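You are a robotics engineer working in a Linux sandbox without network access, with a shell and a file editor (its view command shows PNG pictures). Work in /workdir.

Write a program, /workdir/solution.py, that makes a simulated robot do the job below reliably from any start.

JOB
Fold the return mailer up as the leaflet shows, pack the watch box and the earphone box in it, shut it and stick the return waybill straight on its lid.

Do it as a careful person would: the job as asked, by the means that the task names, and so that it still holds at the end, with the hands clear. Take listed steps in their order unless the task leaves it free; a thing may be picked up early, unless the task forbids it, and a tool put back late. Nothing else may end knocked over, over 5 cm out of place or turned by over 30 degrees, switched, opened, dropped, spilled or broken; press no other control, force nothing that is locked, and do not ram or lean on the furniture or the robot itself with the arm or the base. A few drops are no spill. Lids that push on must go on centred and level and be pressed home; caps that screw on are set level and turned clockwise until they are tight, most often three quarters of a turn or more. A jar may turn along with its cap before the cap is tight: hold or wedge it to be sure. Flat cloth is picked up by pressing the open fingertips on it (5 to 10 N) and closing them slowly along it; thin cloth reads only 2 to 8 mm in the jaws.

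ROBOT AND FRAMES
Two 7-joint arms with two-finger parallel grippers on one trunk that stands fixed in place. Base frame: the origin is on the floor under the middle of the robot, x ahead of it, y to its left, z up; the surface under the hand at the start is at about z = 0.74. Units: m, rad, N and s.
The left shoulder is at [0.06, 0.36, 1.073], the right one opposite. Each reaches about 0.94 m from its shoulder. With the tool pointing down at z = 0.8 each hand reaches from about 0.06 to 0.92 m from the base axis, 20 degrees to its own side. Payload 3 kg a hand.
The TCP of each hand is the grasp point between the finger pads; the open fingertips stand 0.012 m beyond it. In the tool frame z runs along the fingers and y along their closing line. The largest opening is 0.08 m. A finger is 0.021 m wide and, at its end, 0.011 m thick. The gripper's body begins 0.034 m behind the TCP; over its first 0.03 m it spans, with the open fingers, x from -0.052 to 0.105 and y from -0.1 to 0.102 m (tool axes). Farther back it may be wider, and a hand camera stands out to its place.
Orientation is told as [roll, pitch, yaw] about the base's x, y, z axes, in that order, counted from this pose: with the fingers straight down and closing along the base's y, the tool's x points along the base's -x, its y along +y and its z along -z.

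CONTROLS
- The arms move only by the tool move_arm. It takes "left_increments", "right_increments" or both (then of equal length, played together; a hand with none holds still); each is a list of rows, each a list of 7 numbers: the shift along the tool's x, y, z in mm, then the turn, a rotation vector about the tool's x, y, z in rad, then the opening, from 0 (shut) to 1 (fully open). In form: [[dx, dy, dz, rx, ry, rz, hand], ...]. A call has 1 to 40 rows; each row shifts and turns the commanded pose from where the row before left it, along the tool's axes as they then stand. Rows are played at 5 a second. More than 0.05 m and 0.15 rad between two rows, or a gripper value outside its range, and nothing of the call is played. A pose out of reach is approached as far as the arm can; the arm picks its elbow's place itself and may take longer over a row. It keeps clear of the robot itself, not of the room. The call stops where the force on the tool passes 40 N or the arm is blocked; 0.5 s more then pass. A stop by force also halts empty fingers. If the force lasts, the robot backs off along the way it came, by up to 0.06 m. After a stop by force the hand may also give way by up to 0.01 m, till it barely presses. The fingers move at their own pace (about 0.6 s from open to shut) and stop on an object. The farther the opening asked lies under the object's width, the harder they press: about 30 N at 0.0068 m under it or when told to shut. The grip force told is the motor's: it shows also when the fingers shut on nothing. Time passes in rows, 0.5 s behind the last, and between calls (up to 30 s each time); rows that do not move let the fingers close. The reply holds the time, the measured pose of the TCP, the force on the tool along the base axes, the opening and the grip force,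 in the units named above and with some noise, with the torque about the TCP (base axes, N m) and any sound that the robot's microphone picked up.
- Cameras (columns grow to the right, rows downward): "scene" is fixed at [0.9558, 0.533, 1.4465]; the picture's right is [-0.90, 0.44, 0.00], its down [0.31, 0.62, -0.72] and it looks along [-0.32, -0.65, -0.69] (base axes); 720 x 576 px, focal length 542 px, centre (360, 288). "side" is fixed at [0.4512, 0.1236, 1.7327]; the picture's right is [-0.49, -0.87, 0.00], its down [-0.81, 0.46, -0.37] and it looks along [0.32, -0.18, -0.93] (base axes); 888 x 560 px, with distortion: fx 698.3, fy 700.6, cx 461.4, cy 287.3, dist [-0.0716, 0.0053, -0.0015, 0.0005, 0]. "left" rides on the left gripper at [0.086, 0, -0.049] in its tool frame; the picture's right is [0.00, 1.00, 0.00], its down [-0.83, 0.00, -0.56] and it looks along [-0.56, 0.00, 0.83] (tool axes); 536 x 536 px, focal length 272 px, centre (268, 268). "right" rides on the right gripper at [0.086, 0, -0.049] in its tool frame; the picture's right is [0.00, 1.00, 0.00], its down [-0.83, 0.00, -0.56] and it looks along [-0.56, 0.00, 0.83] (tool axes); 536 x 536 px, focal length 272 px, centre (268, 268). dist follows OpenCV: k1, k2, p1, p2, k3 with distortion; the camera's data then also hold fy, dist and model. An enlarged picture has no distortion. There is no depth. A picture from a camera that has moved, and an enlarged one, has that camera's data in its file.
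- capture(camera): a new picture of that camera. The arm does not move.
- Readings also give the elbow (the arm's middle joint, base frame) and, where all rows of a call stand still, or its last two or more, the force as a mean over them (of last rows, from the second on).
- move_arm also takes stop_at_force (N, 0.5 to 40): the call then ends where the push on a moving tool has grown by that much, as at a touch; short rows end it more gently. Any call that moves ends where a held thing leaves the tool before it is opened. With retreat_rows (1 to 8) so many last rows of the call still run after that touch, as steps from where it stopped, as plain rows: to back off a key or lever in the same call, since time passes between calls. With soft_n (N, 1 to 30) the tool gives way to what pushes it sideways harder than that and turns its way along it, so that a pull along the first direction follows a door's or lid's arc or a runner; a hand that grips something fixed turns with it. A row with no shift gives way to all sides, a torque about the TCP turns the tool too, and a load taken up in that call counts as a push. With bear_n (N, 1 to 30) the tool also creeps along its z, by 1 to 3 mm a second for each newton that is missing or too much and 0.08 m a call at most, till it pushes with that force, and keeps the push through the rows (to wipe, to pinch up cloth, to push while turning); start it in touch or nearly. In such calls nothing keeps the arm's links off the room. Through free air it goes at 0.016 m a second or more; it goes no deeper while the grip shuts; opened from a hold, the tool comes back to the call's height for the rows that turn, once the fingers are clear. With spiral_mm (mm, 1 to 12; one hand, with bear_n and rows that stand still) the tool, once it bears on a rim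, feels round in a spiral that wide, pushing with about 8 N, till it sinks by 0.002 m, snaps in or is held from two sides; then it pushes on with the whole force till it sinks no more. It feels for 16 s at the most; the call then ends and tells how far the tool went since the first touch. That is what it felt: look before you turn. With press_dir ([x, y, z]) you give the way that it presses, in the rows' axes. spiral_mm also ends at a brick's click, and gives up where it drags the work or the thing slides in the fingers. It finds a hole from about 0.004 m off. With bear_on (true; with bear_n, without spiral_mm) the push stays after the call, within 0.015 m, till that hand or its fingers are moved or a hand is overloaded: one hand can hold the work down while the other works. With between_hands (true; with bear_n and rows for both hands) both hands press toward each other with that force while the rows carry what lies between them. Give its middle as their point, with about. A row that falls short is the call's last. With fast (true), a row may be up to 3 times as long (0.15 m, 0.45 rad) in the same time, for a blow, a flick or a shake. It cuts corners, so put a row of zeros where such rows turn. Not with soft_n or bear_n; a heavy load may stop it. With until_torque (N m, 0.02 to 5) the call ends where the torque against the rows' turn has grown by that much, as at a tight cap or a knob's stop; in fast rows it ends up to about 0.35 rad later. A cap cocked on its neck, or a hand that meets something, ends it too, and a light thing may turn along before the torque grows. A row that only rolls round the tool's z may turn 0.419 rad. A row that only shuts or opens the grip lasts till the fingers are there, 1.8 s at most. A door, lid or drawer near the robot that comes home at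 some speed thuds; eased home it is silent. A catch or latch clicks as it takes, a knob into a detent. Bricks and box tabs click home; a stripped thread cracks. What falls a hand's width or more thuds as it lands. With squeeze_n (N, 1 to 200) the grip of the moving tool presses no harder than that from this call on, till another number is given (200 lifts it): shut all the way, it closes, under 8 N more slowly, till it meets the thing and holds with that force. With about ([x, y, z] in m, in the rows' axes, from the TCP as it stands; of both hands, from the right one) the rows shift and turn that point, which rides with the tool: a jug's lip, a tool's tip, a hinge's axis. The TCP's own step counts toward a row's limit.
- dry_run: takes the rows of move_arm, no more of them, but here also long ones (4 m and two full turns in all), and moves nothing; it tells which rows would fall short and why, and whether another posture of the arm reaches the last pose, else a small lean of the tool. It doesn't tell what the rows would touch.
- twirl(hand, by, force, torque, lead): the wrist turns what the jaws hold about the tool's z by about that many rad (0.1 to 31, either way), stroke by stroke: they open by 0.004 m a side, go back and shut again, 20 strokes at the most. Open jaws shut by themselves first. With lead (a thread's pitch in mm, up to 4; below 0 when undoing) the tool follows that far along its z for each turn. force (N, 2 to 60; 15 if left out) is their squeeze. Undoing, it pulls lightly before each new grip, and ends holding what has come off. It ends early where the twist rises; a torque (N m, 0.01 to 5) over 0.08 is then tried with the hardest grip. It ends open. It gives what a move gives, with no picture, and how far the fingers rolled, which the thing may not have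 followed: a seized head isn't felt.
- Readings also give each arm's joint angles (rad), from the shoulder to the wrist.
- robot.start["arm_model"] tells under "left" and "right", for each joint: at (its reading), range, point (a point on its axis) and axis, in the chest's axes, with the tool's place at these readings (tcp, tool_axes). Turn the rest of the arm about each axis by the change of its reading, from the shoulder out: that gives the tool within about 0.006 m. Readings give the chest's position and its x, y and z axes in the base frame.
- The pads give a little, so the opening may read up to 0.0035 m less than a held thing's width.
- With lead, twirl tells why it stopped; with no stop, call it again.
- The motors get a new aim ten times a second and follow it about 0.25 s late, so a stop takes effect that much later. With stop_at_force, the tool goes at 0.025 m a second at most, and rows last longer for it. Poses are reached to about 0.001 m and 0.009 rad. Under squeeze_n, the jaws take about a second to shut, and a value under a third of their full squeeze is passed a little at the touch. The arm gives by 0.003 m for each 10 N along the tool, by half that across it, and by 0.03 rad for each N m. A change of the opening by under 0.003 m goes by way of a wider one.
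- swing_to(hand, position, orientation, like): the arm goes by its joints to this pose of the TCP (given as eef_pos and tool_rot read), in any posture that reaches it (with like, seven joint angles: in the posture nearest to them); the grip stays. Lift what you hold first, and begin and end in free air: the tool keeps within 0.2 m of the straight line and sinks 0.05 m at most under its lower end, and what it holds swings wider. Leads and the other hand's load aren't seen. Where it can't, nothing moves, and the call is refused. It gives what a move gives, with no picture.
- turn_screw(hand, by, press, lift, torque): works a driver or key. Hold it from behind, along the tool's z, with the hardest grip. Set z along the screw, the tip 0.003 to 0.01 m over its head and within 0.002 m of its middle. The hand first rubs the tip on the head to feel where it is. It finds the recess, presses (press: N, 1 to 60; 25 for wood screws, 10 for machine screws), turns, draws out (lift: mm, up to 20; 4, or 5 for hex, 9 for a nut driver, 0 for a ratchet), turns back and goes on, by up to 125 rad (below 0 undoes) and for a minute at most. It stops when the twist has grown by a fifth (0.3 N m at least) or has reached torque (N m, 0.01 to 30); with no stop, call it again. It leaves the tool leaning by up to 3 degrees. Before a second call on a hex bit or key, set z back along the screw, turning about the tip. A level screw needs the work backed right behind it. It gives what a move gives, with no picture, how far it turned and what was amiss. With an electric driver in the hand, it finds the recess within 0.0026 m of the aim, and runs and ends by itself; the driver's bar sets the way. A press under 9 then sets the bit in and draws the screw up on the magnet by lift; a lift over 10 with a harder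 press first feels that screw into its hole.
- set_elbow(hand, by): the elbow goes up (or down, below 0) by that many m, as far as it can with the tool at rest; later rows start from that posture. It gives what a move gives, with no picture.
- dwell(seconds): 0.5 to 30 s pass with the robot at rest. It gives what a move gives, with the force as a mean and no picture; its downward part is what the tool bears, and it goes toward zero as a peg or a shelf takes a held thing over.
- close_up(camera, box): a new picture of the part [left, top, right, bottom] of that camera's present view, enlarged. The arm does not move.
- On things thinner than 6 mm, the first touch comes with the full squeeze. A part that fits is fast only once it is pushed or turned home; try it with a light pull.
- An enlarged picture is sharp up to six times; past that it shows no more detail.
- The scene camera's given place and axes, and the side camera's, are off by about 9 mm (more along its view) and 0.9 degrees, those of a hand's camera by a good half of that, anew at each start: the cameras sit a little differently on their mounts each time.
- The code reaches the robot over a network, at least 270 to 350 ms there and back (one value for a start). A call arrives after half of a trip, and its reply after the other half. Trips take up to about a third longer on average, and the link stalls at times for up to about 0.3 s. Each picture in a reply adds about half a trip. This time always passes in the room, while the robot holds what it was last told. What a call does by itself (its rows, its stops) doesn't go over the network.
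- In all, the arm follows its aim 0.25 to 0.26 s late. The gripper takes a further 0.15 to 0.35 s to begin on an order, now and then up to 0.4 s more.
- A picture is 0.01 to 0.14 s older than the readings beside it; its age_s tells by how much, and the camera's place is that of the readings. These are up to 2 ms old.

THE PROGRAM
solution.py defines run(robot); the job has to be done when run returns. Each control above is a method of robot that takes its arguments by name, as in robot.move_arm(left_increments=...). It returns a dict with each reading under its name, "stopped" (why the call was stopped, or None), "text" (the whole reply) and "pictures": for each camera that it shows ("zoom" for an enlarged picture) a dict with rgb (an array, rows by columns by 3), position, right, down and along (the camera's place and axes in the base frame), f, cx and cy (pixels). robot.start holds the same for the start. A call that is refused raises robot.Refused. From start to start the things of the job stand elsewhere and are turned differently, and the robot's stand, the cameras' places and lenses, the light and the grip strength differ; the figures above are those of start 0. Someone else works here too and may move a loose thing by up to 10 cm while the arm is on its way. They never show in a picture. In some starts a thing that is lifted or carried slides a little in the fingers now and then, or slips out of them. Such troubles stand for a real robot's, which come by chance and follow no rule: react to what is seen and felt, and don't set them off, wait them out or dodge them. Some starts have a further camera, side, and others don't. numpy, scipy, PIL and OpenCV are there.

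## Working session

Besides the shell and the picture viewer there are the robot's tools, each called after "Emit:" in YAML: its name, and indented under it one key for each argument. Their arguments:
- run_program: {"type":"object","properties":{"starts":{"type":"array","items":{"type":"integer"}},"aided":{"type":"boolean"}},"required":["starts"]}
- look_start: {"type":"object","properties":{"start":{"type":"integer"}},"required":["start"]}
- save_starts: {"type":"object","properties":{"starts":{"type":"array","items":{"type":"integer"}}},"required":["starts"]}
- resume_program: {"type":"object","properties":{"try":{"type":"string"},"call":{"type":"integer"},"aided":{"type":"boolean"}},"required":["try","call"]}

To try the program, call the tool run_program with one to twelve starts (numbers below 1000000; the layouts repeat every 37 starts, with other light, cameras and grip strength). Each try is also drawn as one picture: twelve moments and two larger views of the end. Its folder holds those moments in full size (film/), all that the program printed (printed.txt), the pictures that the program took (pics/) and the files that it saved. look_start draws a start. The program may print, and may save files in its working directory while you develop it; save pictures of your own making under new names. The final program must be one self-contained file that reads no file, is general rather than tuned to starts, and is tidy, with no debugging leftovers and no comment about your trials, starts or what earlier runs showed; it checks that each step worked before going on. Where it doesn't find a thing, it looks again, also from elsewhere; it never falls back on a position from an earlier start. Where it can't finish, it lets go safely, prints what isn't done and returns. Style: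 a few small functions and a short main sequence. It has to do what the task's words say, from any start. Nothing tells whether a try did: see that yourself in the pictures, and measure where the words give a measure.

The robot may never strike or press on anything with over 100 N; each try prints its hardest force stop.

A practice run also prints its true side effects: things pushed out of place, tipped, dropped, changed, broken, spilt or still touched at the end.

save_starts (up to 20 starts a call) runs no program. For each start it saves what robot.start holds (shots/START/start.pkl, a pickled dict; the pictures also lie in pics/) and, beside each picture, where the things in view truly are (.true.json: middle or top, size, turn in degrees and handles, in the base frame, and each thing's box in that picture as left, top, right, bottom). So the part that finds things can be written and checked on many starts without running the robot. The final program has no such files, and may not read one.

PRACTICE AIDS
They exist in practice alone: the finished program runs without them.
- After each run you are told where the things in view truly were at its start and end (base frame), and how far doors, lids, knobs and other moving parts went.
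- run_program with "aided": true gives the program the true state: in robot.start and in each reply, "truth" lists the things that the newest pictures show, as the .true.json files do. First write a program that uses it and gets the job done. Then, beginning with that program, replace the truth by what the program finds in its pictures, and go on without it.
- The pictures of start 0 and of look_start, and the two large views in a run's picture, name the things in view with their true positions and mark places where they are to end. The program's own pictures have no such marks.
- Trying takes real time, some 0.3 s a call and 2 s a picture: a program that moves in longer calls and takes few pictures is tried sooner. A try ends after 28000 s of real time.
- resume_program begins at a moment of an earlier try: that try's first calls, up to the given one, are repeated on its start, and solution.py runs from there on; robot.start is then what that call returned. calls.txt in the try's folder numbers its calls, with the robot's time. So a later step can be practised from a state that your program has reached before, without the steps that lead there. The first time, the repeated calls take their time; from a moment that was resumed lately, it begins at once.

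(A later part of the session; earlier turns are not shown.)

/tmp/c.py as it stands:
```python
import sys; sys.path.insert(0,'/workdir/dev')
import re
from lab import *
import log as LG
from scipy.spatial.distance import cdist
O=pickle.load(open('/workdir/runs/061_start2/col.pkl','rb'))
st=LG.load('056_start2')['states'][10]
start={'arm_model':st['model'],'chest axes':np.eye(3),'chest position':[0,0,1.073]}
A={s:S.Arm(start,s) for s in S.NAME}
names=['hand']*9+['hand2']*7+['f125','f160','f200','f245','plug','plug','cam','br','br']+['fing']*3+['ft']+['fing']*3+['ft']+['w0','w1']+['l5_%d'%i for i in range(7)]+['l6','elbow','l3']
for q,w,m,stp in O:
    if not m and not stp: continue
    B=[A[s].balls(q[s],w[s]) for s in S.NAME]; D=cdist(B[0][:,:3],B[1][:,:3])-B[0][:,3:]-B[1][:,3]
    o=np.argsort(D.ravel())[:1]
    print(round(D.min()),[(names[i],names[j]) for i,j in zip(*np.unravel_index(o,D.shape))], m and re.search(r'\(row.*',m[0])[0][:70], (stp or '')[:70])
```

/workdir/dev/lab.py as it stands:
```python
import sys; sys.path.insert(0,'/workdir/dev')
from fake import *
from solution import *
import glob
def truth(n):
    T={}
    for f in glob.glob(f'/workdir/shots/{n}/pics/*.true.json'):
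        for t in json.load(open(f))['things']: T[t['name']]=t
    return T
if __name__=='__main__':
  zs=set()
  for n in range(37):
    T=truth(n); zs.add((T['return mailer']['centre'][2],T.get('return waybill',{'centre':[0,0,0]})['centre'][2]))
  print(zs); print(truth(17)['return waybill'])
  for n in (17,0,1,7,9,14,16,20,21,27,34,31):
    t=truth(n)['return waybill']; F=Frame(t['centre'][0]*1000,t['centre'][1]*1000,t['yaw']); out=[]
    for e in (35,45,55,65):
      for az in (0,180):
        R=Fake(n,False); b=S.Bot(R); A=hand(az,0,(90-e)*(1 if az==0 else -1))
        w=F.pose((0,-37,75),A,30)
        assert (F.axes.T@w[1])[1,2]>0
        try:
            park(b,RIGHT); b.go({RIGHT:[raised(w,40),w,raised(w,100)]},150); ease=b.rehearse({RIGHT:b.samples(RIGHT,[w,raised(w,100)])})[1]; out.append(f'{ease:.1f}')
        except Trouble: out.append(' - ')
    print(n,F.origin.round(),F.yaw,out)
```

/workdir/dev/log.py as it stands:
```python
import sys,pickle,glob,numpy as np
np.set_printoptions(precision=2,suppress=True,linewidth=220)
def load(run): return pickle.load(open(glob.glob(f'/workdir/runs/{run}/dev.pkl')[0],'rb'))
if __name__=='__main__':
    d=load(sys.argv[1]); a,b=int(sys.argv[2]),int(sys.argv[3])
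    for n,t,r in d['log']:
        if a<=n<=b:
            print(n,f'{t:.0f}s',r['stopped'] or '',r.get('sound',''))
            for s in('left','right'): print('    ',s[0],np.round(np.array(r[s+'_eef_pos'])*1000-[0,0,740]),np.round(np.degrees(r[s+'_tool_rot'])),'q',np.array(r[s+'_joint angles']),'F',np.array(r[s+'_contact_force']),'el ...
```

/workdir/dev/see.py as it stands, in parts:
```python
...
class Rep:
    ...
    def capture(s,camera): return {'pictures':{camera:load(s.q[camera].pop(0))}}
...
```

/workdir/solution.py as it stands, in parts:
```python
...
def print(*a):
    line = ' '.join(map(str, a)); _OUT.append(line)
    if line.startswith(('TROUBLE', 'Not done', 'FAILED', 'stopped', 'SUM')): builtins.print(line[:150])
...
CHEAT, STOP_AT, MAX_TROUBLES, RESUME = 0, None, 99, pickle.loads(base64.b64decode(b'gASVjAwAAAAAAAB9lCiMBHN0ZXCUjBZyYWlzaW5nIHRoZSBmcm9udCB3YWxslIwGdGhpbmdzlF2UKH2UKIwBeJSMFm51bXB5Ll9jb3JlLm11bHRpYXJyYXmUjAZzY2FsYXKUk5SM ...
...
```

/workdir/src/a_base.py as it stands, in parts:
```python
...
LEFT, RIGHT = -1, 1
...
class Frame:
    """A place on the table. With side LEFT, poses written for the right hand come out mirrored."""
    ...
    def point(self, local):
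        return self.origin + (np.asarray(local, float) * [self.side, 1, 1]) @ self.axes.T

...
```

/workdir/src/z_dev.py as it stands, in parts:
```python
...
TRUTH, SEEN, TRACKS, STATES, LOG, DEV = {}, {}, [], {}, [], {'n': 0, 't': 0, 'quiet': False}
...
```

```bash
cd /workdir && sed -i 's/^from lab import \*/from lab import *\nfrom builtins import print/' /tmp/c.py; sed -i 's/^from solution import \*/from solution import *\nfrom builtins import print/' dev/lab.py; grep -n "import" dev/dry.py dev/fake.py dev/g.py; python3 /tmp/c.py
```

```text
dev/dry.py:2:import sys,os,io,contextlib; sys.path.insert(0,'/workdir/dev'); os.chdir('/workdir')
dev/dry.py:3:from lab import *
dev/dry.py:49:    from multiprocessing import Pool
dev/fake.py:1:import sys,pickle,json,numpy as np,cv2,traceback
dev/fake.py:2:sys.path.insert(0,'/workdir'); import solution as S
dev/fake.py:3:from scipy.spatial.transform import Rotation as Rot
dev/g.py:1:import sys; sys.path.insert(0,'/workdir/dev')
dev/g.py:2:from fake import *
dev/g.py:3:from solution import *
dev/g.py:60:    from scipy.spatial import cKDTree
30 [('f245', 'l5_1')] (row 18: the arm would meet the other arm; short by 0.004 m and 0.0 ra 
-21 [('cam', 'ft')] (row 19: the arm would meet the other arm; short by 0.006 m and 0.0 ra 
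25 [('cam', 'w1')] (row 14: the arm would meet the other arm; short by 0.004 m and 0.0 ra 
9 [('l5_1', 'f245')] (row 18: the arm would meet the other arm; short by 0.014 m and 0.0 ra 
20 [('hand2', 'hand')] [] stopped in row 13 (right hand): the force on the tool passed its limit
6 [('hand', 'cam')] [] stopped in row 15 (right hand): the force on the tool passed its limit
9 [('cam', 'hand2')] (row 18: the arm would meet the other arm; short by 0.021 m and 0.0 ra 
45 [('cam', 'cam')] (row 8: the arm would meet the other arm; short by 0.013 m and 0.0 rad 
17 [('ft', 'w1')] (row 13: the arm would meet the other arm; short by 0.017 m and 0.0 ra 
37 [('f245', 'l5_0')] (row 10: the arm would meet the other arm; short by 0.015 m and 0.0 ra 
18 [('hand2', 'hand')] (row 9: the arm would meet the other arm; short by 0.008 m and 0.0 rad 
57 [('cam', 'hand2')] (row 7: the arm would meet the other arm; short by 0.013 m and 0.0 rad 
18 [('w1', 'ft')] (row 12: the arm would meet the other arm; short by 0.006 m and 0.0 ra 
25 [('hand2', 'ft')] (row 14: the arm would meet the other arm; short by 0.01 m and 0.0 rad 
13 [('hand2', 'hand')] [] stopped in row 12 (right hand): the force on the tool passed its limit
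18 [('hand', 'ft')] (row 12: the arm would meet the other arm; short by 0.007 m and 0.0 ra 
37 [('l5_0', 'f245')] (row 11: the arm would meet the other arm; short by 0.019 m and 0.0 ra 
31 [('l5_0', 'f200')] (row 8: the arm would meet the other arm; short by 0.015 m and 0.0 rad 
11 [('cam', 'ft')] (row 12: the arm would meet the other arm; short by 0.018 m and 0.0 ra 
14 [('hand', 'plug')] (row 14: the arm would meet the other arm; short by 0.014 m and 0.0 ra 
-12 [('l5_2', 'f245')] (row 14: the arm would meet the other arm; short by 0.018 m and 0.0 ra 
39 [('hand', 'hand2')] (row 15: the arm would meet the other arm; short by 0.005 m and 0.0 ra stopped in row 16 (right hand): the force on the tool passed its limit
24 [('l5_1', 'f245')] (row 13: the arm would meet the other arm; short by 0.01 m and 0.0 rad 
16 [('cam', 'hand2')] (row 15: the arm would meet the other arm; short by 0.007 m and 0.0 ra 
3 [('hand', 'cam')] [] stopped in row 12 (right hand): the force on the tool passed its limit
18 [('ft', 'cam')] (row 13: the arm would meet the other arm; short by 0.01 m and 0.0 rad 
5 [('hand2', 'cam')] [] stopped in row 19 (right hand): the force on the tool passed its limit
29 [('cam', 'hand2')] (row 17: the arm would meet the other arm; short by 0.01 m and 0.0 rad 
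18 [('plug', 'hand')] (row 19: the arm would meet the other arm; short by 0.02 m and 0.0 rad 
7 [('cam', 'ft')] (row 18: the arm would meet the other arm; short by 0.004 m and 0.0 ra 
30 [('f245', 'l5_0')] (row 10: the arm would meet the other arm; short by 0.006 m and 0.0 ra 
17 [('cam', 'ft')] (row 16: the arm would meet the other arm; short by 0.02 m and 0.0 rad 
12 [('cam', 'hand2')] (row 14: the arm would meet the other arm; short by 0.008 m and 0.0 ra 
9 [('l5_2', 'f200')] (row 7: the arm would meet the other arm; short by 0.016 m and 0.0 rad 
12 [('cam', 'hand2')] (row 14: the arm would meet the other arm; short by 0.009 m and 0.0 ra stopped in row 15 (right hand): the force on the tool passed its limit
6 [('fing', 'plug')] (row 19: the arm would meet the other arm; short by 0.014 m and 0.0 ra stopped in row 19 (right hand): the force on the tool passed its limit
-4 [('cam', 'plug')] (row 18: the arm would meet the other arm; short by 0.019 m and 0.0 ra stopped in row 18 (right hand): the force on the tool passed its limit
3 [('cam', 'hand')] [] stopped in row 17 (right hand): the force on the tool passed its limit
24 [('hand2', 'hand')] [] stopped in row 14 (right hand): the force on the tool passed its limit
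28 [('hand2', 'hand2')] (row 14: the arm would meet the other arm; short by 0.019 m and 0.0 ra stopped in row 15 (right hand): the force on the tool passed its limit
14 [('fing', 'hand')] (row 17: joint 1, 7 at its end (1 is at the shoulder); short by 0.018  
24 [('cam', 'hand2')] (row 13: the arm would meet the other arm; short by 0.009 m and 0.0 ra 
20 [('fing', 'hand2')] [] stopped in row 17 (right hand): the force on the tool passed its limit
25 [('cam', 'hand2')] (row 12: the arm would meet the other arm; short by 0.019 m and 0.0 ra 
3 [('cam', 'hand2')] [] stopped in row 13 (right hand): the force on the tool passed its limit
14 [('hand', 'ft')] (row 16: the arm would meet the other arm; short by 0.014 m and 0.0 ra stopped in row 16 (right hand): the force on the tool passed its limit
```

```bash
cd /workdir && python3 dev/log.py 056_start9 90 107 | grep -v "    l" | cut -c1-150; sed -n 93,108p runs/056_start9/calls.txt | tr '\n' ';'; echo; python3 dev/log.py 056_start21 40 66 | grep -v "    l"| cut -c1-150;  sed -n 40,66p runs/056_start21/calls.txt | tr '\n' ';'; cat dev/fake.py; cat dev/dry.py
```

```text
99 307s  
     r [ 382. -197.   90.] [-15.  -6.  89.] q [-1.38 -0.26  2.18  2.75  1.72  0.07 -2.41] F [-0.4 -0.8  0.4] elbow [ 0.1  -0.23  1.37]
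106 319s  
     r [ 437. -199.   52.] [-15.  -6.  89.] q [-1.25 -0.86  2.    2.62  1.86  0.62 -2.36] F [0.7 0.7 0.2] elbow [ 0.05 -0.09  1.25]
107 322s  
     r [ 463. -192.   52.] [-1. -6. 90.] q [-1.42 -0.85  1.97  2.48  1.47  0.83 -2.18] F [-0.2  0.2 -0.3] elbow [ 0.1  -0.09  1.26]
93 278.1 s capture;94 292.1 s swing_to;95 294.3 s swing_to;96 297.1 s swing_to;97 300.3 s swing_to;98 303.6 s swing_to;99 307.3 s move_arm;100 309.1 s swing_to;101 310.6 s swing_to;102 311.0 s capture;103 311.7 s capture;104 312.3 s capture;105 313.0 s capture;106 319.2 s move_arm;107 321.7 s move_arm;108 322.1 s capture;
48 154s  
     r [418. -71.  73.] [-28.  -5. 102.] q [-1.02 -0.88  2.05  2.5   2.09  0.39 -2.47] F [-0.5 -0.8  0.2] elbow [-0.02 -0.09  1.25]
49 157s  
     r [417. -72. 260.] [-28.  -5. 103.] q [-0.41 -0.73  1.27  2.68  1.15  0.48 -1.83] F [ 0.6  0.2 -1.1] elbow [-0.09 -0.21  1.33]
51 169s  
     r [419. -69.  75.] [-28.  -6. 102.] q [-0.85 -1.16  1.94  2.54  2.08  0.65 -2.26] F [-0.3 -0.8  0.2] elbow [-0.08 -0.08  1.17]
56 178s  
     r [481. -59.  48.] [-29.  -5. 103.] q [-1.06 -1.29  1.98  2.36  2.11  0.7  -2.3 ] F [2.  0.7 4.1] elbow [-0.03 -0.05  1.13]
57 181s  
     r [455. -52.  55.] [-11.  -6.  91.] q [-1.09 -1.16  1.92  2.35  1.68  0.89 -1.89] F [-1.9 -2.8 10.3] elbow [-0.01 -0.06  1.17]
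58 186s  
     r [455. -51.  55.] [-11.  -6.  91.] q [-1.09 -1.16  1.92  2.35  1.68  0.89 -1.89] F [-0.8 -0.5 10.3] elbow [-0.01 -0.06  1.17]
63 194s  
     r [455. -51.  55.] [-11.  -6.  91.] q [-1.09 -1.16  1.92  2.35  1.68  0.89 -1.89] F [ 0.7 -0.8  8.8] elbow [-0.01 -0.06  1.17]
64 201s  
     r [514. -51. 149.] [ 9. -6. 90.] q [-1.38 -1.01  1.77  2.07  1.22  1.33 -1.76] F [-0.7 -1.3  1.6] elbow [ 0.09 -0.07  1.23]
65 203s  
     r [515. -50. 148.] [ 9. -6. 89.] q [-1.38 -1.01  1.77  2.07  1.22  1.33 -1.75] F [ 0.4  0.4 -0.1] elbow [ 0.09 -0.07  1.23]
66 205s stopped in row 7 (right hand): the force on the tool passed its limit at 40 N (the readings are from after the stop); the commanded pose is no
     r [458. -51.  68.] [-8. -6. 91.] q [-1.11 -1.11  1.9   2.34  1.6   0.92 -1.87] F [-0.1  0.   1.2] elbow [ 0.   -0.06  1.19]
40 125.1 s capture;41 138.8 s swing_to;42 140.9 s swing_to;43 143.6 s swing_to;44 146.9 s swing_to;45 148.3 s swing_to;46 149.7 s swing_to;47 151.2 s swing_to;48 154.2 s move_arm;49 156.8 s move_arm;50 166.8 s swing_to;51 168.8 s move_arm;52 169.2 s capture;53 169.8 s capture;54 170.4 s capture;55 171.1 s capture;56 178.3 s move_arm;57 181.1 s move_arm;58 185.7 s move_arm;59 186.1 s capture;60 186.8 s capture;61 187.4 s capture;62 188.1 s capture;63 193.5 s move_arm;64 200.6 s move_arm;65 203.0 s move_arm;66 205.3 s move_arm;import sys,pickle,json,numpy as np,cv2,traceback
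sys.path.insert(0,'/workdir'); import solution as S
from scipy.spatial.transform import Rotation as Rot
BALL=['body']*16+['neck']*4+['block']*2+['cam']*3+(['finger']*3+['plug'])*2+['wrist','wristB','linkA','linkB','linkC','linkD','linkE','fore','fore','flange','elbow','upper']
class Fake:
    class Refused(Exception): pass
    def __init__(s,start=17,verbose=True):
        st=pickle.load(open(f'/workdir/shots/{start}/start.pkl','rb')); st.pop('truth',None); s.start=st; s.v=verbose
        s.arm={h:S.Arm(st,h) for h in S.NAME}; s.q={h:np.array(st[S.NAME[h]+'_joint angles']) for h in S.NAME}
        s.c={h:s.arm[h].forward(s.q[h])[:2] for h in S.NAME}; s.g={h:80 for h in S.NAME}; s.t=0; s.log=[]; s.minw=51; s.balls=[]; s.worst=(9,999); s.start=dict(st,**s.reply())
    def reply(s):
        r={'stopped':None,'text':'heard: click, click','time':s.t,'pictures':s.start['pictures']}
        for h,n in S.NAME.items():
            p,R=s.c[h]; r.update({n+'_eef_pos':p/1000,n+'_tool_rot':Rot.from_matrix(R@S.DOWN.T).as_euler('xyz'),n+'_joint angles':s.q[h],n+'_grip_width':max(s.g[h],getattr(s,'minw',2.5) if h<0 and 'grip' in where() else 2.5)/1000,n+'_contact_force':np.zeros(3)})
        return r
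    def move_arm(s,**k):
        rows={h:k[n+'_increments'] for h,n in S.NAME.items() if n+'_increments' in k}; room=(9,); cl=999; fast=0; who=0
        for i in range(len(next(iter(rows.values())))):
            for h,rr in rows.items():
                r=np.array(rr[i]); assert np.linalg.norm(r[:3])<=50 and np.linalg.norm(r[3:6])<=.15,r
                p,R=s.c[h]; s.c[h]=(p+R@r[:3],R@cv2.Rodrigues(r[3:6])[0]); s.g[h]=r[6]*80
                q,e=s.arm[h].solve(s.q[h],*s.c[h]); fast=max(fast,abs(q-s.q[h]).max()); s.q[h]=q; L=s.arm[h].limits; d=np.minimum(q-L[:,0],L[:,1]-q); room=min(room,(round(float(d.min()),2),S.NAME[h][0]+str(d.argmin()+1)))
            a,b=[s.arm[h].balls(s.q[h],s.g[h]) for h in S.NAME]; D=np.linalg.norm(a[:,None,:3]-b[None,:,:3],axis=2)-a[:,None,3]-b[None,:,3]; who=(divmod(int(D.argmin()),len(b)) if D.min()<cl else who); cl=min(cl,D.min()); s.t+=.2; s.balls+=[a,b]
        s.t+=.85; s.wat=(where(),room) if room[0]<s.worst[0] else getattr(s,'wat',0); s.worst=(min(s.worst[0],room[0]),min(s.worst[1],cl))
        if s.v and (room[0]<.15 or cl<45 or fast>.35 or s.v>1): print(f'{s.t:.0f}s',where(),'room',room,'clear',round(cl),[BALL[i] for i in who],'fast',round(fast,2),np.round(s.q[-1],1).tolist(),np.round(s.q[1],1).tolist())
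        return s.reply()
    def dwell(s,seconds): s.t+=seconds+.3; return s.reply()
    def swing_to(s,hand,position,orientation,like):
        h=1 if hand=='right' else -1; s.c[h]=(np.array(position)*1000,Rot.from_euler('xyz',orientation).as_matrix()@S.DOWN); s.q[h],e=s.arm[h].solve(np.array(like),*s.c[h],30); s.t+=2.5; s.v and print('  swing',hand,where(),s.q[h].round(1).tolist()); return s.reply()
def where(e=None):
    F=traceback.extract_stack() if e is None else traceback.extract_tb(e.__traceback__)
    return '>'.join(f'{f.name}:{f.lineno}' for f in F if 'solution' in f.filename and f.name not in('move','go','main','run','visit','arrange','swing'))
def trial(fn,verbose=True,start=17):
    R=Fake(start,verbose); b=S.Bot(R)
    try: fn(b); ok='ok'
    except S.Trouble as e: ok=f'TROUBLE {e} {where(e)} {LASTR[0]} {np.round(R.q[-1],1).tolist()} {np.round(R.q[1],1).tolist()}'
    print(ok,f'{R.t:.0f}s',np.round(R.worst,2).tolist()); return R
_reh=S.Bot.rehearse; LASTR=[None]
def _rehearse(s,plan): r=_reh(s,plan); LASTR[0]=np.round(r,2).tolist(); return r
S.Bot.rehearse=_rehearse
# whole job against the fake robot with perfect eyes
import sys,os,io,contextlib; sys.path.insert(0,'/workdir/dev'); os.chdir('/workdir')
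from lab import *
D=pickle.load(open('/workdir/dev/layouts.pkl','rb'))
def put(t,p): t.state.update(x=float(p[0]),y=float(p[1]),yaw=float(p[2]))
def track(eyes,thing,folds=()): thing.state.update(folds); return True
S.Eyes.track=track; S.Eyes.moved=lambda e,t:False; S.Eyes.look=lambda e:[]; S.Eyes.__init__=lambda e,b:e.__dict__.update(views=[],mounts={},tables={})
S.LAB=lambda *a:0
def boxdist(t,P,h):
    L=t.frame.local(P[:,:3]); b=np.c_[abs(L[:,:2])-np.array(t.size[:2])/2,L[:,2]-h]
    return np.linalg.norm(b.clip(0),axis=1)+b.max(1).clip(None,0)-P[:,3]
def dry(n,d=None,first=0,last=99,verbose=0,prep=None):
    d=d or D[n]; R=Fake(n,verbose); job=S.Job(R); job.edge=round((d['es'][3]-35)/50)*50+35
    for t,k in zip([job.mailer,job.waybill]+job.boxes,('mailer','label','ear','watch')): put(t,d[k])
    F=Thing('feeder',0,(120,118,75)); F.put(job.waybill.frame.moved((0,32,0))); out=[]; hits={}; places=[]
    mv=R.move_arm
    def move_arm(**k):
        n0=len(R.log); r=mv(**k); return r
    step=[0]; _b=S.Arm.balls
    def check(name):
        for poses,wh in R.log:
            pass
    S.park(job,VANTAGES[1]); S.park(job); prep and prep(job)
    R.hook=[]
    fw=S.find_way
    def find_way(job,*a):
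        w=fw(job,*a); P=np.vstack([p.point(job.mailer.outline()) for p in w[1:]])
        g=[t.distance(P) for t in [F]+[b for b in job.boxes if not b.state.get('z')]]
        places.append(f'({w[-1].x:.0f},{w[-1].y:.0f})'+(str(np.round(g).astype(int).tolist()) if min(g)<4 else '')); return w
    S.find_way=find_way
    for i,(name,action,chk) in enumerate(S.steps(job)):
        if i<max(first,1) or i>last: continue
        R.balls=[]
        try:
            action(job)
            if 'packing' in name: b=job.boxes['watch' in name]; b.put(job.mailer.frame); b.state['z']=3; S.find(job,job.mailer)
            elif chk: chk(job)
        except Trouble as e: out.append(f'{name}: {e} {where(e)} {LASTR[0]}'); break
        P=np.vstack(R.balls); h=[]
        if 'waybill' not in name and (x:=boxdist(F,P,75)).min()<8: h.append(f'feeder {x.min():.0f} {BALL[x.argmin()%len(BALL)]}')
        for b in job.boxes:
            if not b.state.get('z') and (x:=boxdist(b,P,19)).min()<4: h.append(f'{b.name} {x.min():.0f} {BALL[x.argmin()%len(BALL)]}')
        x=(job.edge+485+(P[:,2]-740).clip(0)*.35-P[:,0])*.94-P[:,3]
        if x.min()<8: h.append(f'leaflet {x.min():.0f} {BALL[x.argmin()%len(BALL)]}')
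        if h: out.append(f'{name}: '+', '.join(h))
    S.find_way=fw
    return f'{n} E{job.edge} {R.t:.0f}s {np.round(R.worst,2).tolist()} {R.wat if R.worst[0]<.1 else ''} '+' '.join(p for i,p in enumerate(places) if i==0 or p!=places[i-1])+''.join('\n     '+o for o in out)
if __name__=='__main__':
    from multiprocessing import Pool
    ns=[int(a) for a in sys.argv[1:]] or range(37)
    for r in Pool(2).imap(dry,ns): print(r,flush=True)
```

```bash
cd /workdir && grep -H -E " (down|pressed|squeez|nudged)" runs/04[0-9]*/printed.txt runs/05[0-5]*/printed.txt | sed 's/runs\///; s/\/printed.txt//' | cut -c1-250 | tail -32; cat dev/mont.py; ls runs/056_start21/pics | tail -150 | head -0; sed -n 186,212p runs/056_start21/calls.txt | tr '\n' ';'
```

```text
040_start17:236s nudged | back=85 front=89 Lfrontear=84 Rbackear=-6 | M [510. -10.   1.] -90.0 0  | FL [ 0.1 -0.4 -0.2] FR [0.2 0.2 0.7] w 0.0 2.5 
041_start17:240s nudged | back=84 front=89 Lfrontear=84 Rbackear=-6 | M [509. -10.   1.] -90.0 0  | FL [-0.8 -0.3 -1.1] FR [ 0.7 -0.3  0.3] w 0.2 2.4 
041_start17:254s down | back=85 front=89 Lbackear=89 Lfrontear=90 Linner=72 Louter=89 Lwalltop=92 | M [509.  -9.   1.] -90.0 0  | FL [-0.9 -2.9  3.6] FR [ 0.5  3.1 -0.9] w 19.0 2.4 
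041_start17:257s squeezed | back=84 front=89 Lbackear=90 Lfrontear=90 Linner=109 Louter=90 Lwalltop=69 | M [509. -10.   1.] -90.0 0  | FL [ 0.9 -2.1  8. ] FR [0.9 0.7 1.3] w 9.4 2.4 
041_start17:262s pressed | back=84 front=89 Lbackear=90 Lfrontear=90 Linner=105 Louter=90 Lwalltop=70 | M [509. -10.   1.] -90.0 0  | FL [-2.8 -0.6 10. ] FR [ 0.6  0.9 -0.2] w 11.9 2.4 
041_start17:264s pressed | back=84 front=89 Lbackear=90 Lfrontear=90 Linner=105 Louter=90 Lwalltop=70 | M [509. -10.   1.] -90.0 0  | FL [-3.1 -0.4 15.1] FR [ 1.   0.9 -0.9] w 11.9 2.4 
042_start17:255s squeezed | back=85 front=88 Lbackear=89 Lfrontear=90 Linner=71 Louter=89 Lwalltop=92 | M [510.  -9.   1.] -90.0 0  | FL [-4.4 -4.2 12.6] FR [ 1.7  4.4 -4.2] w 18.2 2.6 
042_start17:257s pressed | back=85 front=88 Lbackear=89 Lfrontear=90 Linner=74 Louter=89 Lwalltop=90 | M [510.  -9.   0.] -90.0 0  | FL [-5.2 -4.3 23.4] FR [ 1.7  4.2 -4.6] w 17.7 2.6 
043_start17:256s squeezed | back=85 front=89 Lbackear=90 Lfrontear=90 Linner=111 Louter=90 Lwalltop=69 | M [509.  -9.   1.] -90.0 0  | FL [-0.1 -0.3 -1.1] FR [0.2 0.6 0.6] w 8.6 2.6 
043_start17:258s pressed | back=85 front=89 Lbackear=90 Lfrontear=90 Linner=111 Louter=90 Lwalltop=69 | M [509. -10.   1.] -90.0 0  | FL [-5.2  2.1 20.4] FR [ 0.9 -0.1 -0.7] w 8.6 2.6 
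043_start17:260s pressed | back=85 front=89 Lbackear=90 Lfrontear=90 Linner=111 Louter=90 Lwalltop=69 | M [509. -10.   1.] -90.0 0  | FL [-8.7  5.2 35. ] FR [ 1.8 -0.4 -1.2] w 8.6 2.6 
044_start17:255s squeezed | back=85 front=89 Lbackear=90 Lfrontear=90 Linner=110 Louter=90 Lwalltop=70 | M [509. -10.   2.] -90.0 0  | FL [-0.1  0.6 -1.4] FR [ 0.1 -0.3  0.9] w 8.9 2.6 
044_start17:257s pressed 22 31.5 | back=85 front=89 Lbackear=90 Lfrontear=90 Linner=99 Louter=90 Lwalltop=82 | M [509. -10.   1.] -90.0 0  | FL [-7.3  2.5 25.5] FR [ 1.3 -0.1 -0.1] w 9.0 2.6 
046_start17:366s down | front=89 Lbackear=90 Lfrontear=90 Linner=98 Louter=90 Lwalltop=81 Rbackear=89 Rfrontear=90 Rinner=66 Router=89 Rwalltop=96 | M [508.  80.   1.] -90.0 0  | FL [-0.9 -1.4 -2.1] FR [1.1 1.6 2.6] w 2.6 19.7 
046_start17:369s squeezed | front=89 Lbackear=90 Lfrontear=90 Linner=98 Louter=90 Lwalltop=81 Rbackear=90 Rfrontear=90 Rinner=111 Router=90 Rwalltop=69 | M [509.  80.   2.] -90.0 1  | FL [-1.6  2.5  1. ] FR [ 1.5 -2.8 -1.5] w 2.6 8.8 
046_start17:372s pressed 22 29.2 | front=89 Lbackear=90 Lfrontear=90 Linner=98 Louter=90 Lwalltop=81 Rbackear=90 Rfrontear=90 Rinner=100 Router=90 Rwalltop=81 | M [508.  82.   1.] -90.0 0  | FL [-0.8  3.6 -1. ] FR [-4.3 -7.7 22.1] w 2.6 9.6 
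051_start17:366s down | back=86 front=89 Linner=98 Louter=90 Lwalltop=81 Rbackear=89 Rfrontear=90 Rinner=68 Router=89 Rwalltop=94 | M [508.  79.   1.] -90.0 0  | FL [-1.4 -3.1 -1.1] FR [1.  3.  2.6] w 2.6 20.0 
051_start17:369s squeezed | back=86 front=89 Linner=98 Louter=90 Lwalltop=81 Rbackear=90 Rfrontear=90 Rinner=111 Router=90 Rwalltop=69 | M [509.  80.   3.] -90.0 1  | FL [-1.7  2.1  1.7] FR [ 1.7 -2.2 -1.9] w 2.6 8.7 
051_start17:372s pressed 22 28.1 | back=86 front=89 Linner=98 Louter=90 Lwalltop=81 Rbackear=90 Rfrontear=90 Rinner=99 Router=90 Rwalltop=81 | M [509.  81.   1.] -90.0 0  | FL [-0.5  3.2 -0.8] FR [-5.8 -7.3 23.1] w 2.6 9.2 
import sys
from PIL import Image, ImageDraw
def mont(files,cols,w,out='/tmp/m.png'):
    ims=[Image.open(f).convert('RGB') for f in files]
    h=max(int(i.size[1]*w/i.size[0]) for i in ims)
    W=Image.new('RGB',(cols*w,h*((len(ims)+cols-1)//cols)))
    for k,(i,f) in enumerate(zip(ims,files)):
        i=i.resize((w,int(i.size[1]*w/i.size[0])),Image.LANCZOS); ImageDraw.Draw(i).text((3,3),f.split('/')[-1],fill='yellow')
        W.paste(i,(k%cols*w,k//cols*h))
    W.save(out)
if __name__=='__main__': mont(sys.argv[3:],int(sys.argv[1]),int(sys.argv[2]))
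186 534.5 s move_arm;187 541.4 s move_arm;188 544.6 s move_arm;189 547.6 s swing_to;190 549.2 s swing_to;191 550.7 s swing_to;192 552.2 s swing_to;193 553.8 s swing_to;194 555.4 s swing_to;195 556.9 s swing_to;196 566.4 s move_arm;197 568.5 s move_arm;198 571.3 s move_arm;199 573.9 s move_arm;200 576.8 s move_arm;201 579.3 s move_arm;202 582.2 s move_arm;203 584.8 s move_arm;204 587.7 s move_arm;205 590.3 s move_arm;206 594.5 s move_arm;207 599.2 s move_arm;208 601.6 s swing_to;209 606.4 s swing_to;210 606.8 s capture;211 607.4 s capture;212 608.1 s capture;
```

```bash
cd /workdir && cat > dev/p2.py <<'E'

_NOTE = NOTE
def NOTE(bot, tag=''):
    _NOTE(bot, tag)
    if tag.split()[0] not in ('down', 'pressed', 'nudged'): return
    t = TRUTH['return mailer']; F = Frame(t['centre'][0] * 1000, t['centre'][1] * 1000, t['yaw'], LEFT); ims = []
    for cam in RESUME['mounts']:
        p = bot.robot.capture(camera=cam)['pictures'][cam]; A = np.array([p[k] for k in ('right', 'down', 'along')]); l = A @ (F.point((98, 0, 35)) - np.array(p['position']) * 1000)
        c = p['f'] * l[:2] / l[2] + (p['cx'], p['cy']); r = min(p['f'] * 100 / l[2], 260); h, w = p['rgb'].shape[:2]; c = np.clip(c, r, (w - r, h - r))
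        z = bot.robot.close_up(camera=cam, box=[int(c[0] - r), int(c[1] - r), int(c[0] + r), int(c[1] + r)])['pictures']['zoom']['rgb']; ims.append(cv2.resize(z, (480, 480), interpolation=cv2.INTER_AREA))
    cv2.imwrite(f"snap_{DEV['n']}_{tag.split()[0]}.png", np.hstack(ims)[..., ::-1])
E
./mk resume=056_start21:185 probe=dev/p2.py cheat=1 troubles=0 stop='folding the right ears'
```

```text
resume at locking the left wall
```

Emit:
resume_program:
  try: "056_start21"
  call: 185
  aided: true

```text
start 21: the program ran to its end; ended at 576 s after 29 calls; force stops 1, the hardest at 44 N; side effects: return box front is still touched; picture: runs/062_start21/film.png
truly, at the start (base frame, m): return mailer middle [0.557, 0.044, 0.741], turned -90.0 degrees; watch box middle [0.499, 0.354, 0.749], turned 91.0 degrees; return mailer inside top [0.561, 0.044, 0.743], turned -90.0 degrees; earphone box middle [0.827, 0.243, 0.749], turned -148.0 degrees; return waybill middle [0.709, -0.242, 0.815], turned -80.0 degrees; return mailer right inner wall middle [0.555, -0.16, 0.741], turned to 0.0 degrees (shut 90.0, open 0.0); return mailer right wall top middle [0.556, -0.126, 0.741], turned to 0.0 degrees (shut 90.0, open 0.0); label feeder middle [0.741, -0.237, 0.777], turned -80.0 degrees; return mailer right outer wall middle [0.556, -0.091, 0.741], turned to 0.0 degrees (shut 90.0, open 0.0); return mailer right back ear middle [0.648, -0.084, 0.741], turned to 0.0 degrees (shut 90.0, open 0.0); return mailer left inner wall middle [0.559, 0.248, 0.741], turned to 0.0 degrees (shut 90.0, open 0.0); return mailer left wall top middle [0.559, 0.214, 0.741], turned to 0.0 degrees (shut 90.0, open 0.0); return mailer right front ear middle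 [0.464, -0.083, 0.741], turned to -0.0 degrees (shut 90.0, open 0.0); return mailer left outer wall middle [0.558, 0.179, 0.741], turned to 0.0 degrees (shut 90.0, open 0.0); return mailer right lid wing middle [0.742, -0.073, 0.741], turned to 0.0 degrees (shut 90.0, open 0.0); return mailer left back ear middle [0.65, 0.171, 0.741], turned to 0.0 degrees (shut 90.0, open 0.0)
truly, at the end (base frame, m): return mailer middle [0.621, -0.002, 0.744], turned -91.0 degrees; watch box middle [0.499, 0.354, 0.749], turned 91.0 degrees; return mailer inside top [0.625, -0.002, 0.745], turned -91.0 degrees; earphone box middle [0.827, 0.243, 0.749], turned -148.0 degrees; return waybill middle [0.709, -0.242, 0.815], turned -80.0 degrees; return mailer right front ear middle [0.544, -0.129, 0.773], turned to -0.0 degrees (shut 90.0, open 0.0); return mailer front wall middle [0.545, -0.001, 0.774], turned to 59.1 degrees (shut 90.0, open 0.0); return mailer right outer wall middle [0.62, -0.137, 0.744], turned to 0.1 degrees (shut 90.0, open 0.0); return mailer right wall top middle [0.619, -0.172, 0.744], turned to -0.2 degrees (shut 90.0, open 0.0); return mailer right inner wall middle [0.619, -0.206, 0.744], turned to -0.0 degrees (shut 90.0, open 0.0); return mailer right back ear middle [0.709, -0.13, 0.752], turned to 0.2 degrees (shut 90.0, open 0.0); return mailer back wall middle [0.712, -0.003, 0.752], turned to 22.6 degrees (shut 90.0, open 0.0); return mailer left front ear middle [0.547, 0.126, 0.773], turned to -0.1 degrees (shut 90.0, open 0.0); return mailer left outer wall middle [0.622, 0.133, 0.744], turned to 0.2 degrees (shut 90.0, open 0.0); label feeder middle [0.741, -0.237, 0.777], turned -80.0 degrees; return mailer right lid wing middle [0.798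, -0.119, 0.783], turned to 0.2 degrees (shut 90.0, open 0.0)
truly, parts that move: return mailer right inner wall turns from 90 (shut) to 0 (open) degrees: 0 at the start, -0.1 to 0 on the way, -0 at the end; return mailer right wall top turns from 90 (shut) to 0 (open) degrees: 0 at the start, -0.2 to 0 on the way, -0.2 at the end; return mailer right outer wall turns from 90 (shut) to 0 (open) degrees: 0 at the start, 0 to 0.2 on the way, 0.1 at the end; return mailer right back ear turns from 90 (shut) to 0 (open) degrees: 0 at the start, 0 to 0.3 on the way, 0.2 at the end; return mailer left inner wall turns from 90 (shut) to 0 (open) degrees: 0 at the start, 0 to 0.7 on the way, 0.6 at the end; return mailer left wall top turns from 90 (shut) to 0 (open) degrees: 0 at the start, -0.6 to 0 on the way, -0.6 at the end; return mailer right front ear turns from 90 (shut) to 0 (open) degrees: -0 at the start, -0 to -0 on the way, -0 at the end; return mailer left outer wall turns from 90 (shut) to 0 (open) degrees: 0 at the start, -0.1 to 1.5 on the way, 0.2 at the end
TROUBLE 575s #214 the arm finds no way ['roll_side_wall:978', 'nudge_back_wall:968', 'visit:353', 'go:348', 'leap:330']
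stopped
```

```bash
cd /workdir && python3 - <<'E'
import sys; sys.path.insert(0,'dev')
from log import *
for n,t,r in load('056_start21')['log']:
    if 196<=n<=206: print(n,np.round(np.array(r['left_eef_pos'])*1000-[0,0,752],1),np.round(np.degrees(r['left_tool_rot']),1),r['left_contact_force'],r['left_torque'],r['left_grip_width'],r['left_gripper_force'],'|',r['right_contact_force'],r['right_gripper_force'])
E
grep -n "def seat\|def roll" -A32 runs/044_start17/solution.py | tail -40; grep -n "def seat\|def roll" -A32 runs/043_start17/solution.py | tail -16; cat runs/043_start17/printed.txt runs/044_start17/printed.txt | cut -c1-230
```

```text
196 [514.2 114.6  29.7] [-3.3 -6.  -1.7] [0.3, -1.1, 0.9] [-0.03, 0.03, 0.07] 0.018 2.7 | [-0.1, 1.2, 0.0] 24.2
197 [514.9 115.7  29.9] [-3.1 -5.8 -1.9] [-1.0, -2.8, 1.2] [-0.03, 0.01, 0.03] 0.0187 0.2 | [1.8, 2.4, 0.8] 24.0
198 [514.8 116.9  36.9] [ 0.6 -6.3 -1.9] [1.3, 1.0, -4.2] [0.3, -0.05, 0.07] 0.0089 12.0 | [-1.7, -3.3, 4.1] 24.0
199 [515.5 116.9  27.6] [-0.1 -6.4 -2. ] [0.6, 2.1, 13.3] [0.04, 0.03, 0.04] 0.0089 12.4 | [0.5, -2.0, -2.1] 24.4
200 [514.5 117.9  36.2] [ 0.7 -6.3 -1.9] [1.3, 1.0, -3.9] [0.32, -0.12, 0.09] 0.0091 12.4 | [-1.7, -2.3, 3.9] 24.4
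201 [515.3 116.8  25.8] [-0.1 -6.1 -2.1] [-0.2, 1.7, 16.1] [-0.01, 0.06, 0.14] 0.0086 11.6 | [-0.9, -1.5, -2.7] 24.5
202 [515.6 117.4  35.3] [ 1.  -6.2 -1.9] [0.4, 2.0, -5.9] [0.53, -0.17, 0.06] 0.0087 23.7 | [-0.4, -2.5, 4.9] 23.9
203 [514.2 116.8  25.9] [-0.2 -6.  -1.8] [-1.7, 4.7, 17.2] [0.07, 0.28, -0.04] 0.0086 23.9 | [-1.2, -2.9, -1.8] 23.9
204 [515.4 117.   35.7] [ 0.3 -5.8 -2. ] [1.1, 3.5, -2.6] [0.1, -0.05, -0.01] 0.01 3.9 | [-0.7, -3.4, 2.5] 24.2
205 [514.6 116.4  24. ] [ 0.  -5.6 -1.9] [-1.7, 3.3, 13.4] [0.01, 0.22, 0.05] 0.0095 3.2 | [-0.8, -2.4, -1.8] 24.7
206 [514.4 116.1 110.5] [-0.1 -5.9 -2. ] [0.0, -0.5, 0.0] [0.0, 0.01, 0.03] 0.0295 0.0 | [-1.0, 0.4, 0.2] 24.4
472-    bot.move({side: upright + over + [stay(2)]})
473-    NOTE(bot, 'over')
474-    bot.move({side: down + [stay(2)]})
475-    NOTE(bot, 'down')
476-    seat_tabs(bot, side, frame)
477-
478-
479:def seat_tabs(bot, side, frame):
480-    def astride(z, gap, rows=None, x=100):
481-        return frame.on(side).pose((x, -4, z), hand(-90, -6), gap, rows=rows)
482-    bot.move({side: [astride(38, 7, 6, 99), stay(4)]})
483-    NOTE(bot, 'squeezed')
484-    for z in (22, 17, 13, 10):
485-        bot.move({side: [astride(z, 7, 4), stay(2)]})
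486-        NOTE(bot, f'pressed {z} {bot.pose(side)[0][2] - 752:.1f}')
487-        if 'click' in bot.last['text']: break
488-    bot.move({side: [astride(24, 7, 3), stay(3, 30), astride(28, 30, 3), astride(110, 30)]})
489-    NOTE(bot, 'done')
490-    raise Trouble('end')
491-np.set_printoptions(precision=1, suppress=True, linewidth=200)
492-TRUTH = {}
493-def watch(bot):
494-    for t in bot.last.get('truth') or []:
495-        t['t'] = bot.last.get('time'); TRUTH[t['name'].replace('return mailer ', '')] = t
496-def true_frame(bot):
497-    watch(bot); t = TRUTH['return mailer']; return Frame(t['centre'][0] * 1000, t['centre'][1] * 1000, t['yaw'])
498-PIC = 1; JOINTS = 0
499-def NOTE(bot, tag='', pic=0):
500-    if 'truth' not in bot.last: return
501-    if pic and PIC: snap(bot)
502-    watch(bot); now = bot.last.get('time') or 0; t = TRUTH['return mailer']
503-    a = ' '.join(f"{n.replace('left ','L').replace('right ','R').replace(' wall','').replace('lid w','w').replace(' ','')}={u['now']:.0f}" for n, u in sorted(TRUTH.items()) if 'now' in u and u['t'] == now and abs(u['now']) > 1.5)
504-    print(f"{now:.0f}s {tag} | {a} | M", np.array(t['centre']) * 1000 - [0, 0, 741], t['yaw'], t['tilt'], '' if t['t'] == now else '(old)', '| FL', bot.force(LEFT), 'FR', bot.force(RIGHT), f'w {bot.width(LEFT):.1f} {bot.width(RIGHT):.1f}', bot.last.get('sound', '') or '', *([bot.read(s, 'joint angles') for s in NAME] if JOINTS else []))
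505-ARM17 = {'left': {'at': [0.19949, 0.22672, 0.09931, 2.03261, -0.02897, 0.88366, 0.31451], 'range': [[-2.86234, 2.86234], [-1.72788, 1.72788], [-2.86234, 2.86234], [0.10472, 3.03687], [-2.86234, 2.86234], [-0.57596, 3.12414], [-3.64774, 2.07694]], 'point': [[0.06, 0.36, 0.0], [0.06, 0.36, 0.0], [0.1296, 0.3459, 0.3079], [0.2064, 0.3221, 0.2895], [0.5392, 0.2163, 0.1096], [0.5392, 0.2163, 0.1096], [0.6228, 0.1891, 0.0026]], 'axis': [[0.0, 0.0, -1.0], [0.1981, 0.9802, 0.0], [-0.2203, 0.0445, -0.9744], [0.2919, 0.9562, -0.0223], [-0.7351, 0.2392, 0.6344], [0.3094, 0.9509, 0.0], [0.0001, -0.0001, 1.0]], 'slides': [False, False, False, False, False, False, False], 'tcp': [0.6228, 0.1891, -0.0974], 'tool_axes': [[-1.0, 0.0001, 0.0001], [0.0001, 1.0, 0.0001], [-0.0001, 0.0001, -1.0]]}, 'right': {'at': [0.15621, -0.17191, 0.09477, 2.2808, 0.01885, 1.03184, 0.23981], 'range': [[-2.86234, 2.86234], [-1.72788, 1.72788], [-2.86234, 2.86234], [0.10472, 3.03687], [-2.86234, 2.86234], [-0.57596, 3.12414], [-3.64774, 2.07694]], 'point': [[0.06, -0.36, 0.0], [0.06, -0.36, 0.0], [0.0066, -0.3684, 0.3113], [0.0853, -0.3481, 0.3254], [0.4462, -0.2583, 0.1991], [0.4462, -0.2583, 0.1991], [0.5317, -0.2373, 0.0922]], 'axis': [[0.0, 0.0, 1.0], [-0.1556, 0.9878, 0.0], [-0.169, -0.0266, 0.9853], [-0.2469, 0.9689, -0.0162], [0.8337, 0.2039, -0.5131], [-0.2375, 0.9714, 0.0], [0.0001, 0.0, -1.0]], 'slides': [False, False, False, False, False, False, False], 'tcp': [0.5317, -0.2373, -0.0078], 'tool_axes': [[-1.0, -0.0001, -0.0001], [-0.0001, 1.0, 0.0], [0.0001, 0.0, -1.0]]}}
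506-def snap(bot, cams=('scene', 'side')):
507-    watch(bot); c = np.array(TRUTH['return mailer']['centre']) + [0, 0, .05]
508-    for cam in cams:
509-        if cam not in CAM:
510-            try: CAM[cam] = bot.robot.capture(camera=cam)['pictures'][cam]
511-            except Exception: continue
496-def true_frame(bot):
497-    watch(bot); t = TRUTH['return mailer']; return Frame(t['centre'][0] * 1000, t['centre'][1] * 1000, t['yaw'])
498-PIC = 1; JOINTS = 0
499-def NOTE(bot, tag='', pic=0):
500-    if 'truth' not in bot.last: return
501-    if pic and PIC: snap(bot)
502-    watch(bot); now = bot.last.get('time') or 0; t = TRUTH['return mailer']
503-    a = ' '.join(f"{n.replace('left ','L').replace('right ','R').replace(' wall','').replace('lid w','w').replace(' ','')}={u['now']:.0f}" for n, u in sorted(TRUTH.items()) if 'now' in u and u['t'] == now and abs(u['now']) > 1.5)
504-    print(f"{now:.0f}s {tag} | {a} | M", np.array(t['centre']) * 1000 - [0, 0, 741], t['yaw'], t['tilt'], '' if t['t'] == now else '(old)', '| FL', bot.force(LEFT), 'FR', bot.force(RIGHT), f'w {bot.width(LEFT):.1f} {bot.width(RIGHT):.1f}', bot.last.get('sound', '') or '', *([bot.read(s, 'joint angles') for s in NAME] if JOINTS else []))
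505-ARM17 = {'left': {'at': [0.19949, 0.22672, 0.09931, 2.03261, -0.02897, 0.88366, 0.31451], 'range': [[-2.86234, 2.86234], [-1.72788, 1.72788], [-2.86234, 2.86234], [0.10472, 3.03687], [-2.86234, 2.86234], [-0.57596, 3.12414], [-3.64774, 2.07694]], 'point': [[0.06, 0.36, 0.0], [0.06, 0.36, 0.0], [0.1296, 0.3459, 0.3079], [0.2064, 0.3221, 0.2895], [0.5392, 0.2163, 0.1096], [0.5392, 0.2163, 0.1096], [0.6228, 0.1891, 0.0026]], 'axis': [[0.0, 0.0, -1.0], [0.1981, 0.9802, 0.0], [-0.2203, 0.0445, -0.9744], [0.2919, 0.9562, -0.0223], [-0.7351, 0.2392, 0.6344], [0.3094, 0.9509, 0.0], [0.0001, -0.0001, 1.0]], 'slides': [False, False, False, False, False, False, False], 'tcp': [0.6228, 0.1891, -0.0974], 'tool_axes': [[-1.0, 0.0001, 0.0001], [0.0001, 1.0, 0.0001], [-0.0001, 0.0001, -1.0]]}, 'right': {'at': [0.15621, -0.17191, 0.09477, 2.2808, 0.01885, 1.03184, 0.23981], 'range': [[-2.86234, 2.86234], [-1.72788, 1.72788], [-2.86234, 2.86234], [0.10472, 3.03687], [-2.86234, 2.86234], [-0.57596, 3.12414], [-3.64774, 2.07694]], 'point': [[0.06, -0.36, 0.0], [0.06, -0.36, 0.0], [0.0066, -0.3684, 0.3113], [0.0853, -0.3481, 0.3254], [0.4462, -0.2583, 0.1991], [0.4462, -0.2583, 0.1991], [0.5317, -0.2373, 0.0922]], 'axis': [[0.0, 0.0, 1.0], [-0.1556, 0.9878, 0.0], [-0.169, -0.0266, 0.9853], [-0.2469, 0.9689, -0.0162], [0.8337, 0.2039, -0.5131], [-0.2375, 0.9714, 0.0], [0.0001, 0.0, -1.0]], 'slides': [False, False, False, False, False, False, False], 'tcp': [0.5317, -0.2373, -0.0078], 'tool_axes': [[-1.0, -0.0001, -0.0001], [-0.0001, 1.0, 0.0], [0.0001, 0.0, -1.0]]}}
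506-def snap(bot, cams=('scene', 'side')):
507-    watch(bot); c = np.array(TRUTH['return mailer']['centre']) + [0, 0, .05]
508-    for cam in cams:
509-        if cam not in CAM:
510-            try: CAM[cam] = bot.robot.capture(camera=cam)['pictures'][cam]
511-            except Exception: continue
256s squeezed | back=85 front=89 Lbackear=90 Lfrontear=90 Linner=111 Louter=90 Lwalltop=69 | M [509.  -9.   1.] -90.0 0  | FL [-0.1 -0.3 -1.1] FR [0.2 0.6 0.6] w 8.6 2.6 
258s pressed | back=85 front=89 Lbackear=90 Lfrontear=90 Linner=111 Louter=90 Lwalltop=69 | M [509. -10.   1.] -90.0 0  | FL [-5.2  2.1 20.4] FR [ 0.9 -0.1 -0.7] w 8.6 2.6 
260s pressed | back=85 front=89 Lbackear=90 Lfrontear=90 Linner=111 Louter=90 Lwalltop=69 | M [509. -10.   1.] -90.0 0  | FL [-8.7  5.2 35. ] FR [ 1.8 -0.4 -1.2] w 8.6 2.6 
263s done | front=88 Lbackear=85 Lfrontear=86 Linner=65 Louter=51 Lwalltop=49 | M [509.  -9.   1.] -90.0 0  | FL [-0.2  0.5  1. ] FR [-0.1 -0.5  1.2] w 29.4 2.6 
TROUBLE end ['main:546', 'seat_tabs:490']
263s  | front=88 Lbackear=85 Lfrontear=86 Linner=65 Louter=51 Lwalltop=49 | M [509.  -9.   1.] -90.0 0  | FL [-0.2  0.5  1. ] FR [-0.1 -0.5  1.2] w 29.4 2.6 
time: 263.3
left_eef_pos: [0.5049, 0.0922, 0.8592]
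left_tool_rot: [0.007, -0.105, -0.002]
left_contact_force: [-0.2, 0.5, 1.0]
left_torque: [-0.02, -0 ... r_force: 40.0
right_joint angles: [-0.326, 0.541, 0.763, 2.449, -0.897, 0.358, -0.365]
right_elbow: [0.2812, -0.3732, 1.3119]
left joints allow a turn about the tool's z of: [4.887, -2.094]
chest position: [-0.0001, -0.0, 1.0729]
chest axes: [[1.0, 0.0001, 0.0], [-0.0001, 1.0, 0.0], [0.0, 0.0, 1.0]]
255s squeezed | back=85 front=89 Lbackear=90 Lfrontear=90 Linner=110 Louter=90 Lwalltop=70 | M [509. -10.   2.] -90.0 0  | FL [-0.1  0.6 -1.4] FR [ 0.1 -0.3  0.9] w 8.9 2.6 
   >> heard: click, click
257s pressed 22 31.5 | back=85 front=89 Lbackear=90 Lfrontear=90 Linner=99 Louter=90 Lwalltop=82 | M [509. -10.   1.] -90.0 0  | FL [-7.3  2.5 25.5] FR [ 1.3 -0.1 -0.1] w 9.0 2.6 
261s done | front=89 Lbackear=90 Lfrontear=90 Linner=98 Louter=90 Lwalltop=81 | M [509. -10.   1.] -90.0 0  | FL [ 0.6  0.6 -0.7] FR [-0.3  0.1 -0.5] w 30.3 2.6 
TROUBLE end ['main:546', 'seat_tabs:490']
261s  | front=89 Lbackear=90 Lfrontear=90 Linner=98 Louter=90 Lwalltop=81 | M [509. -10.   1.] -90.0 0  | FL [ 0.6  0.6 -0.7] FR [-0.3  0.1 -0.5] w 30.3 2.6 
```

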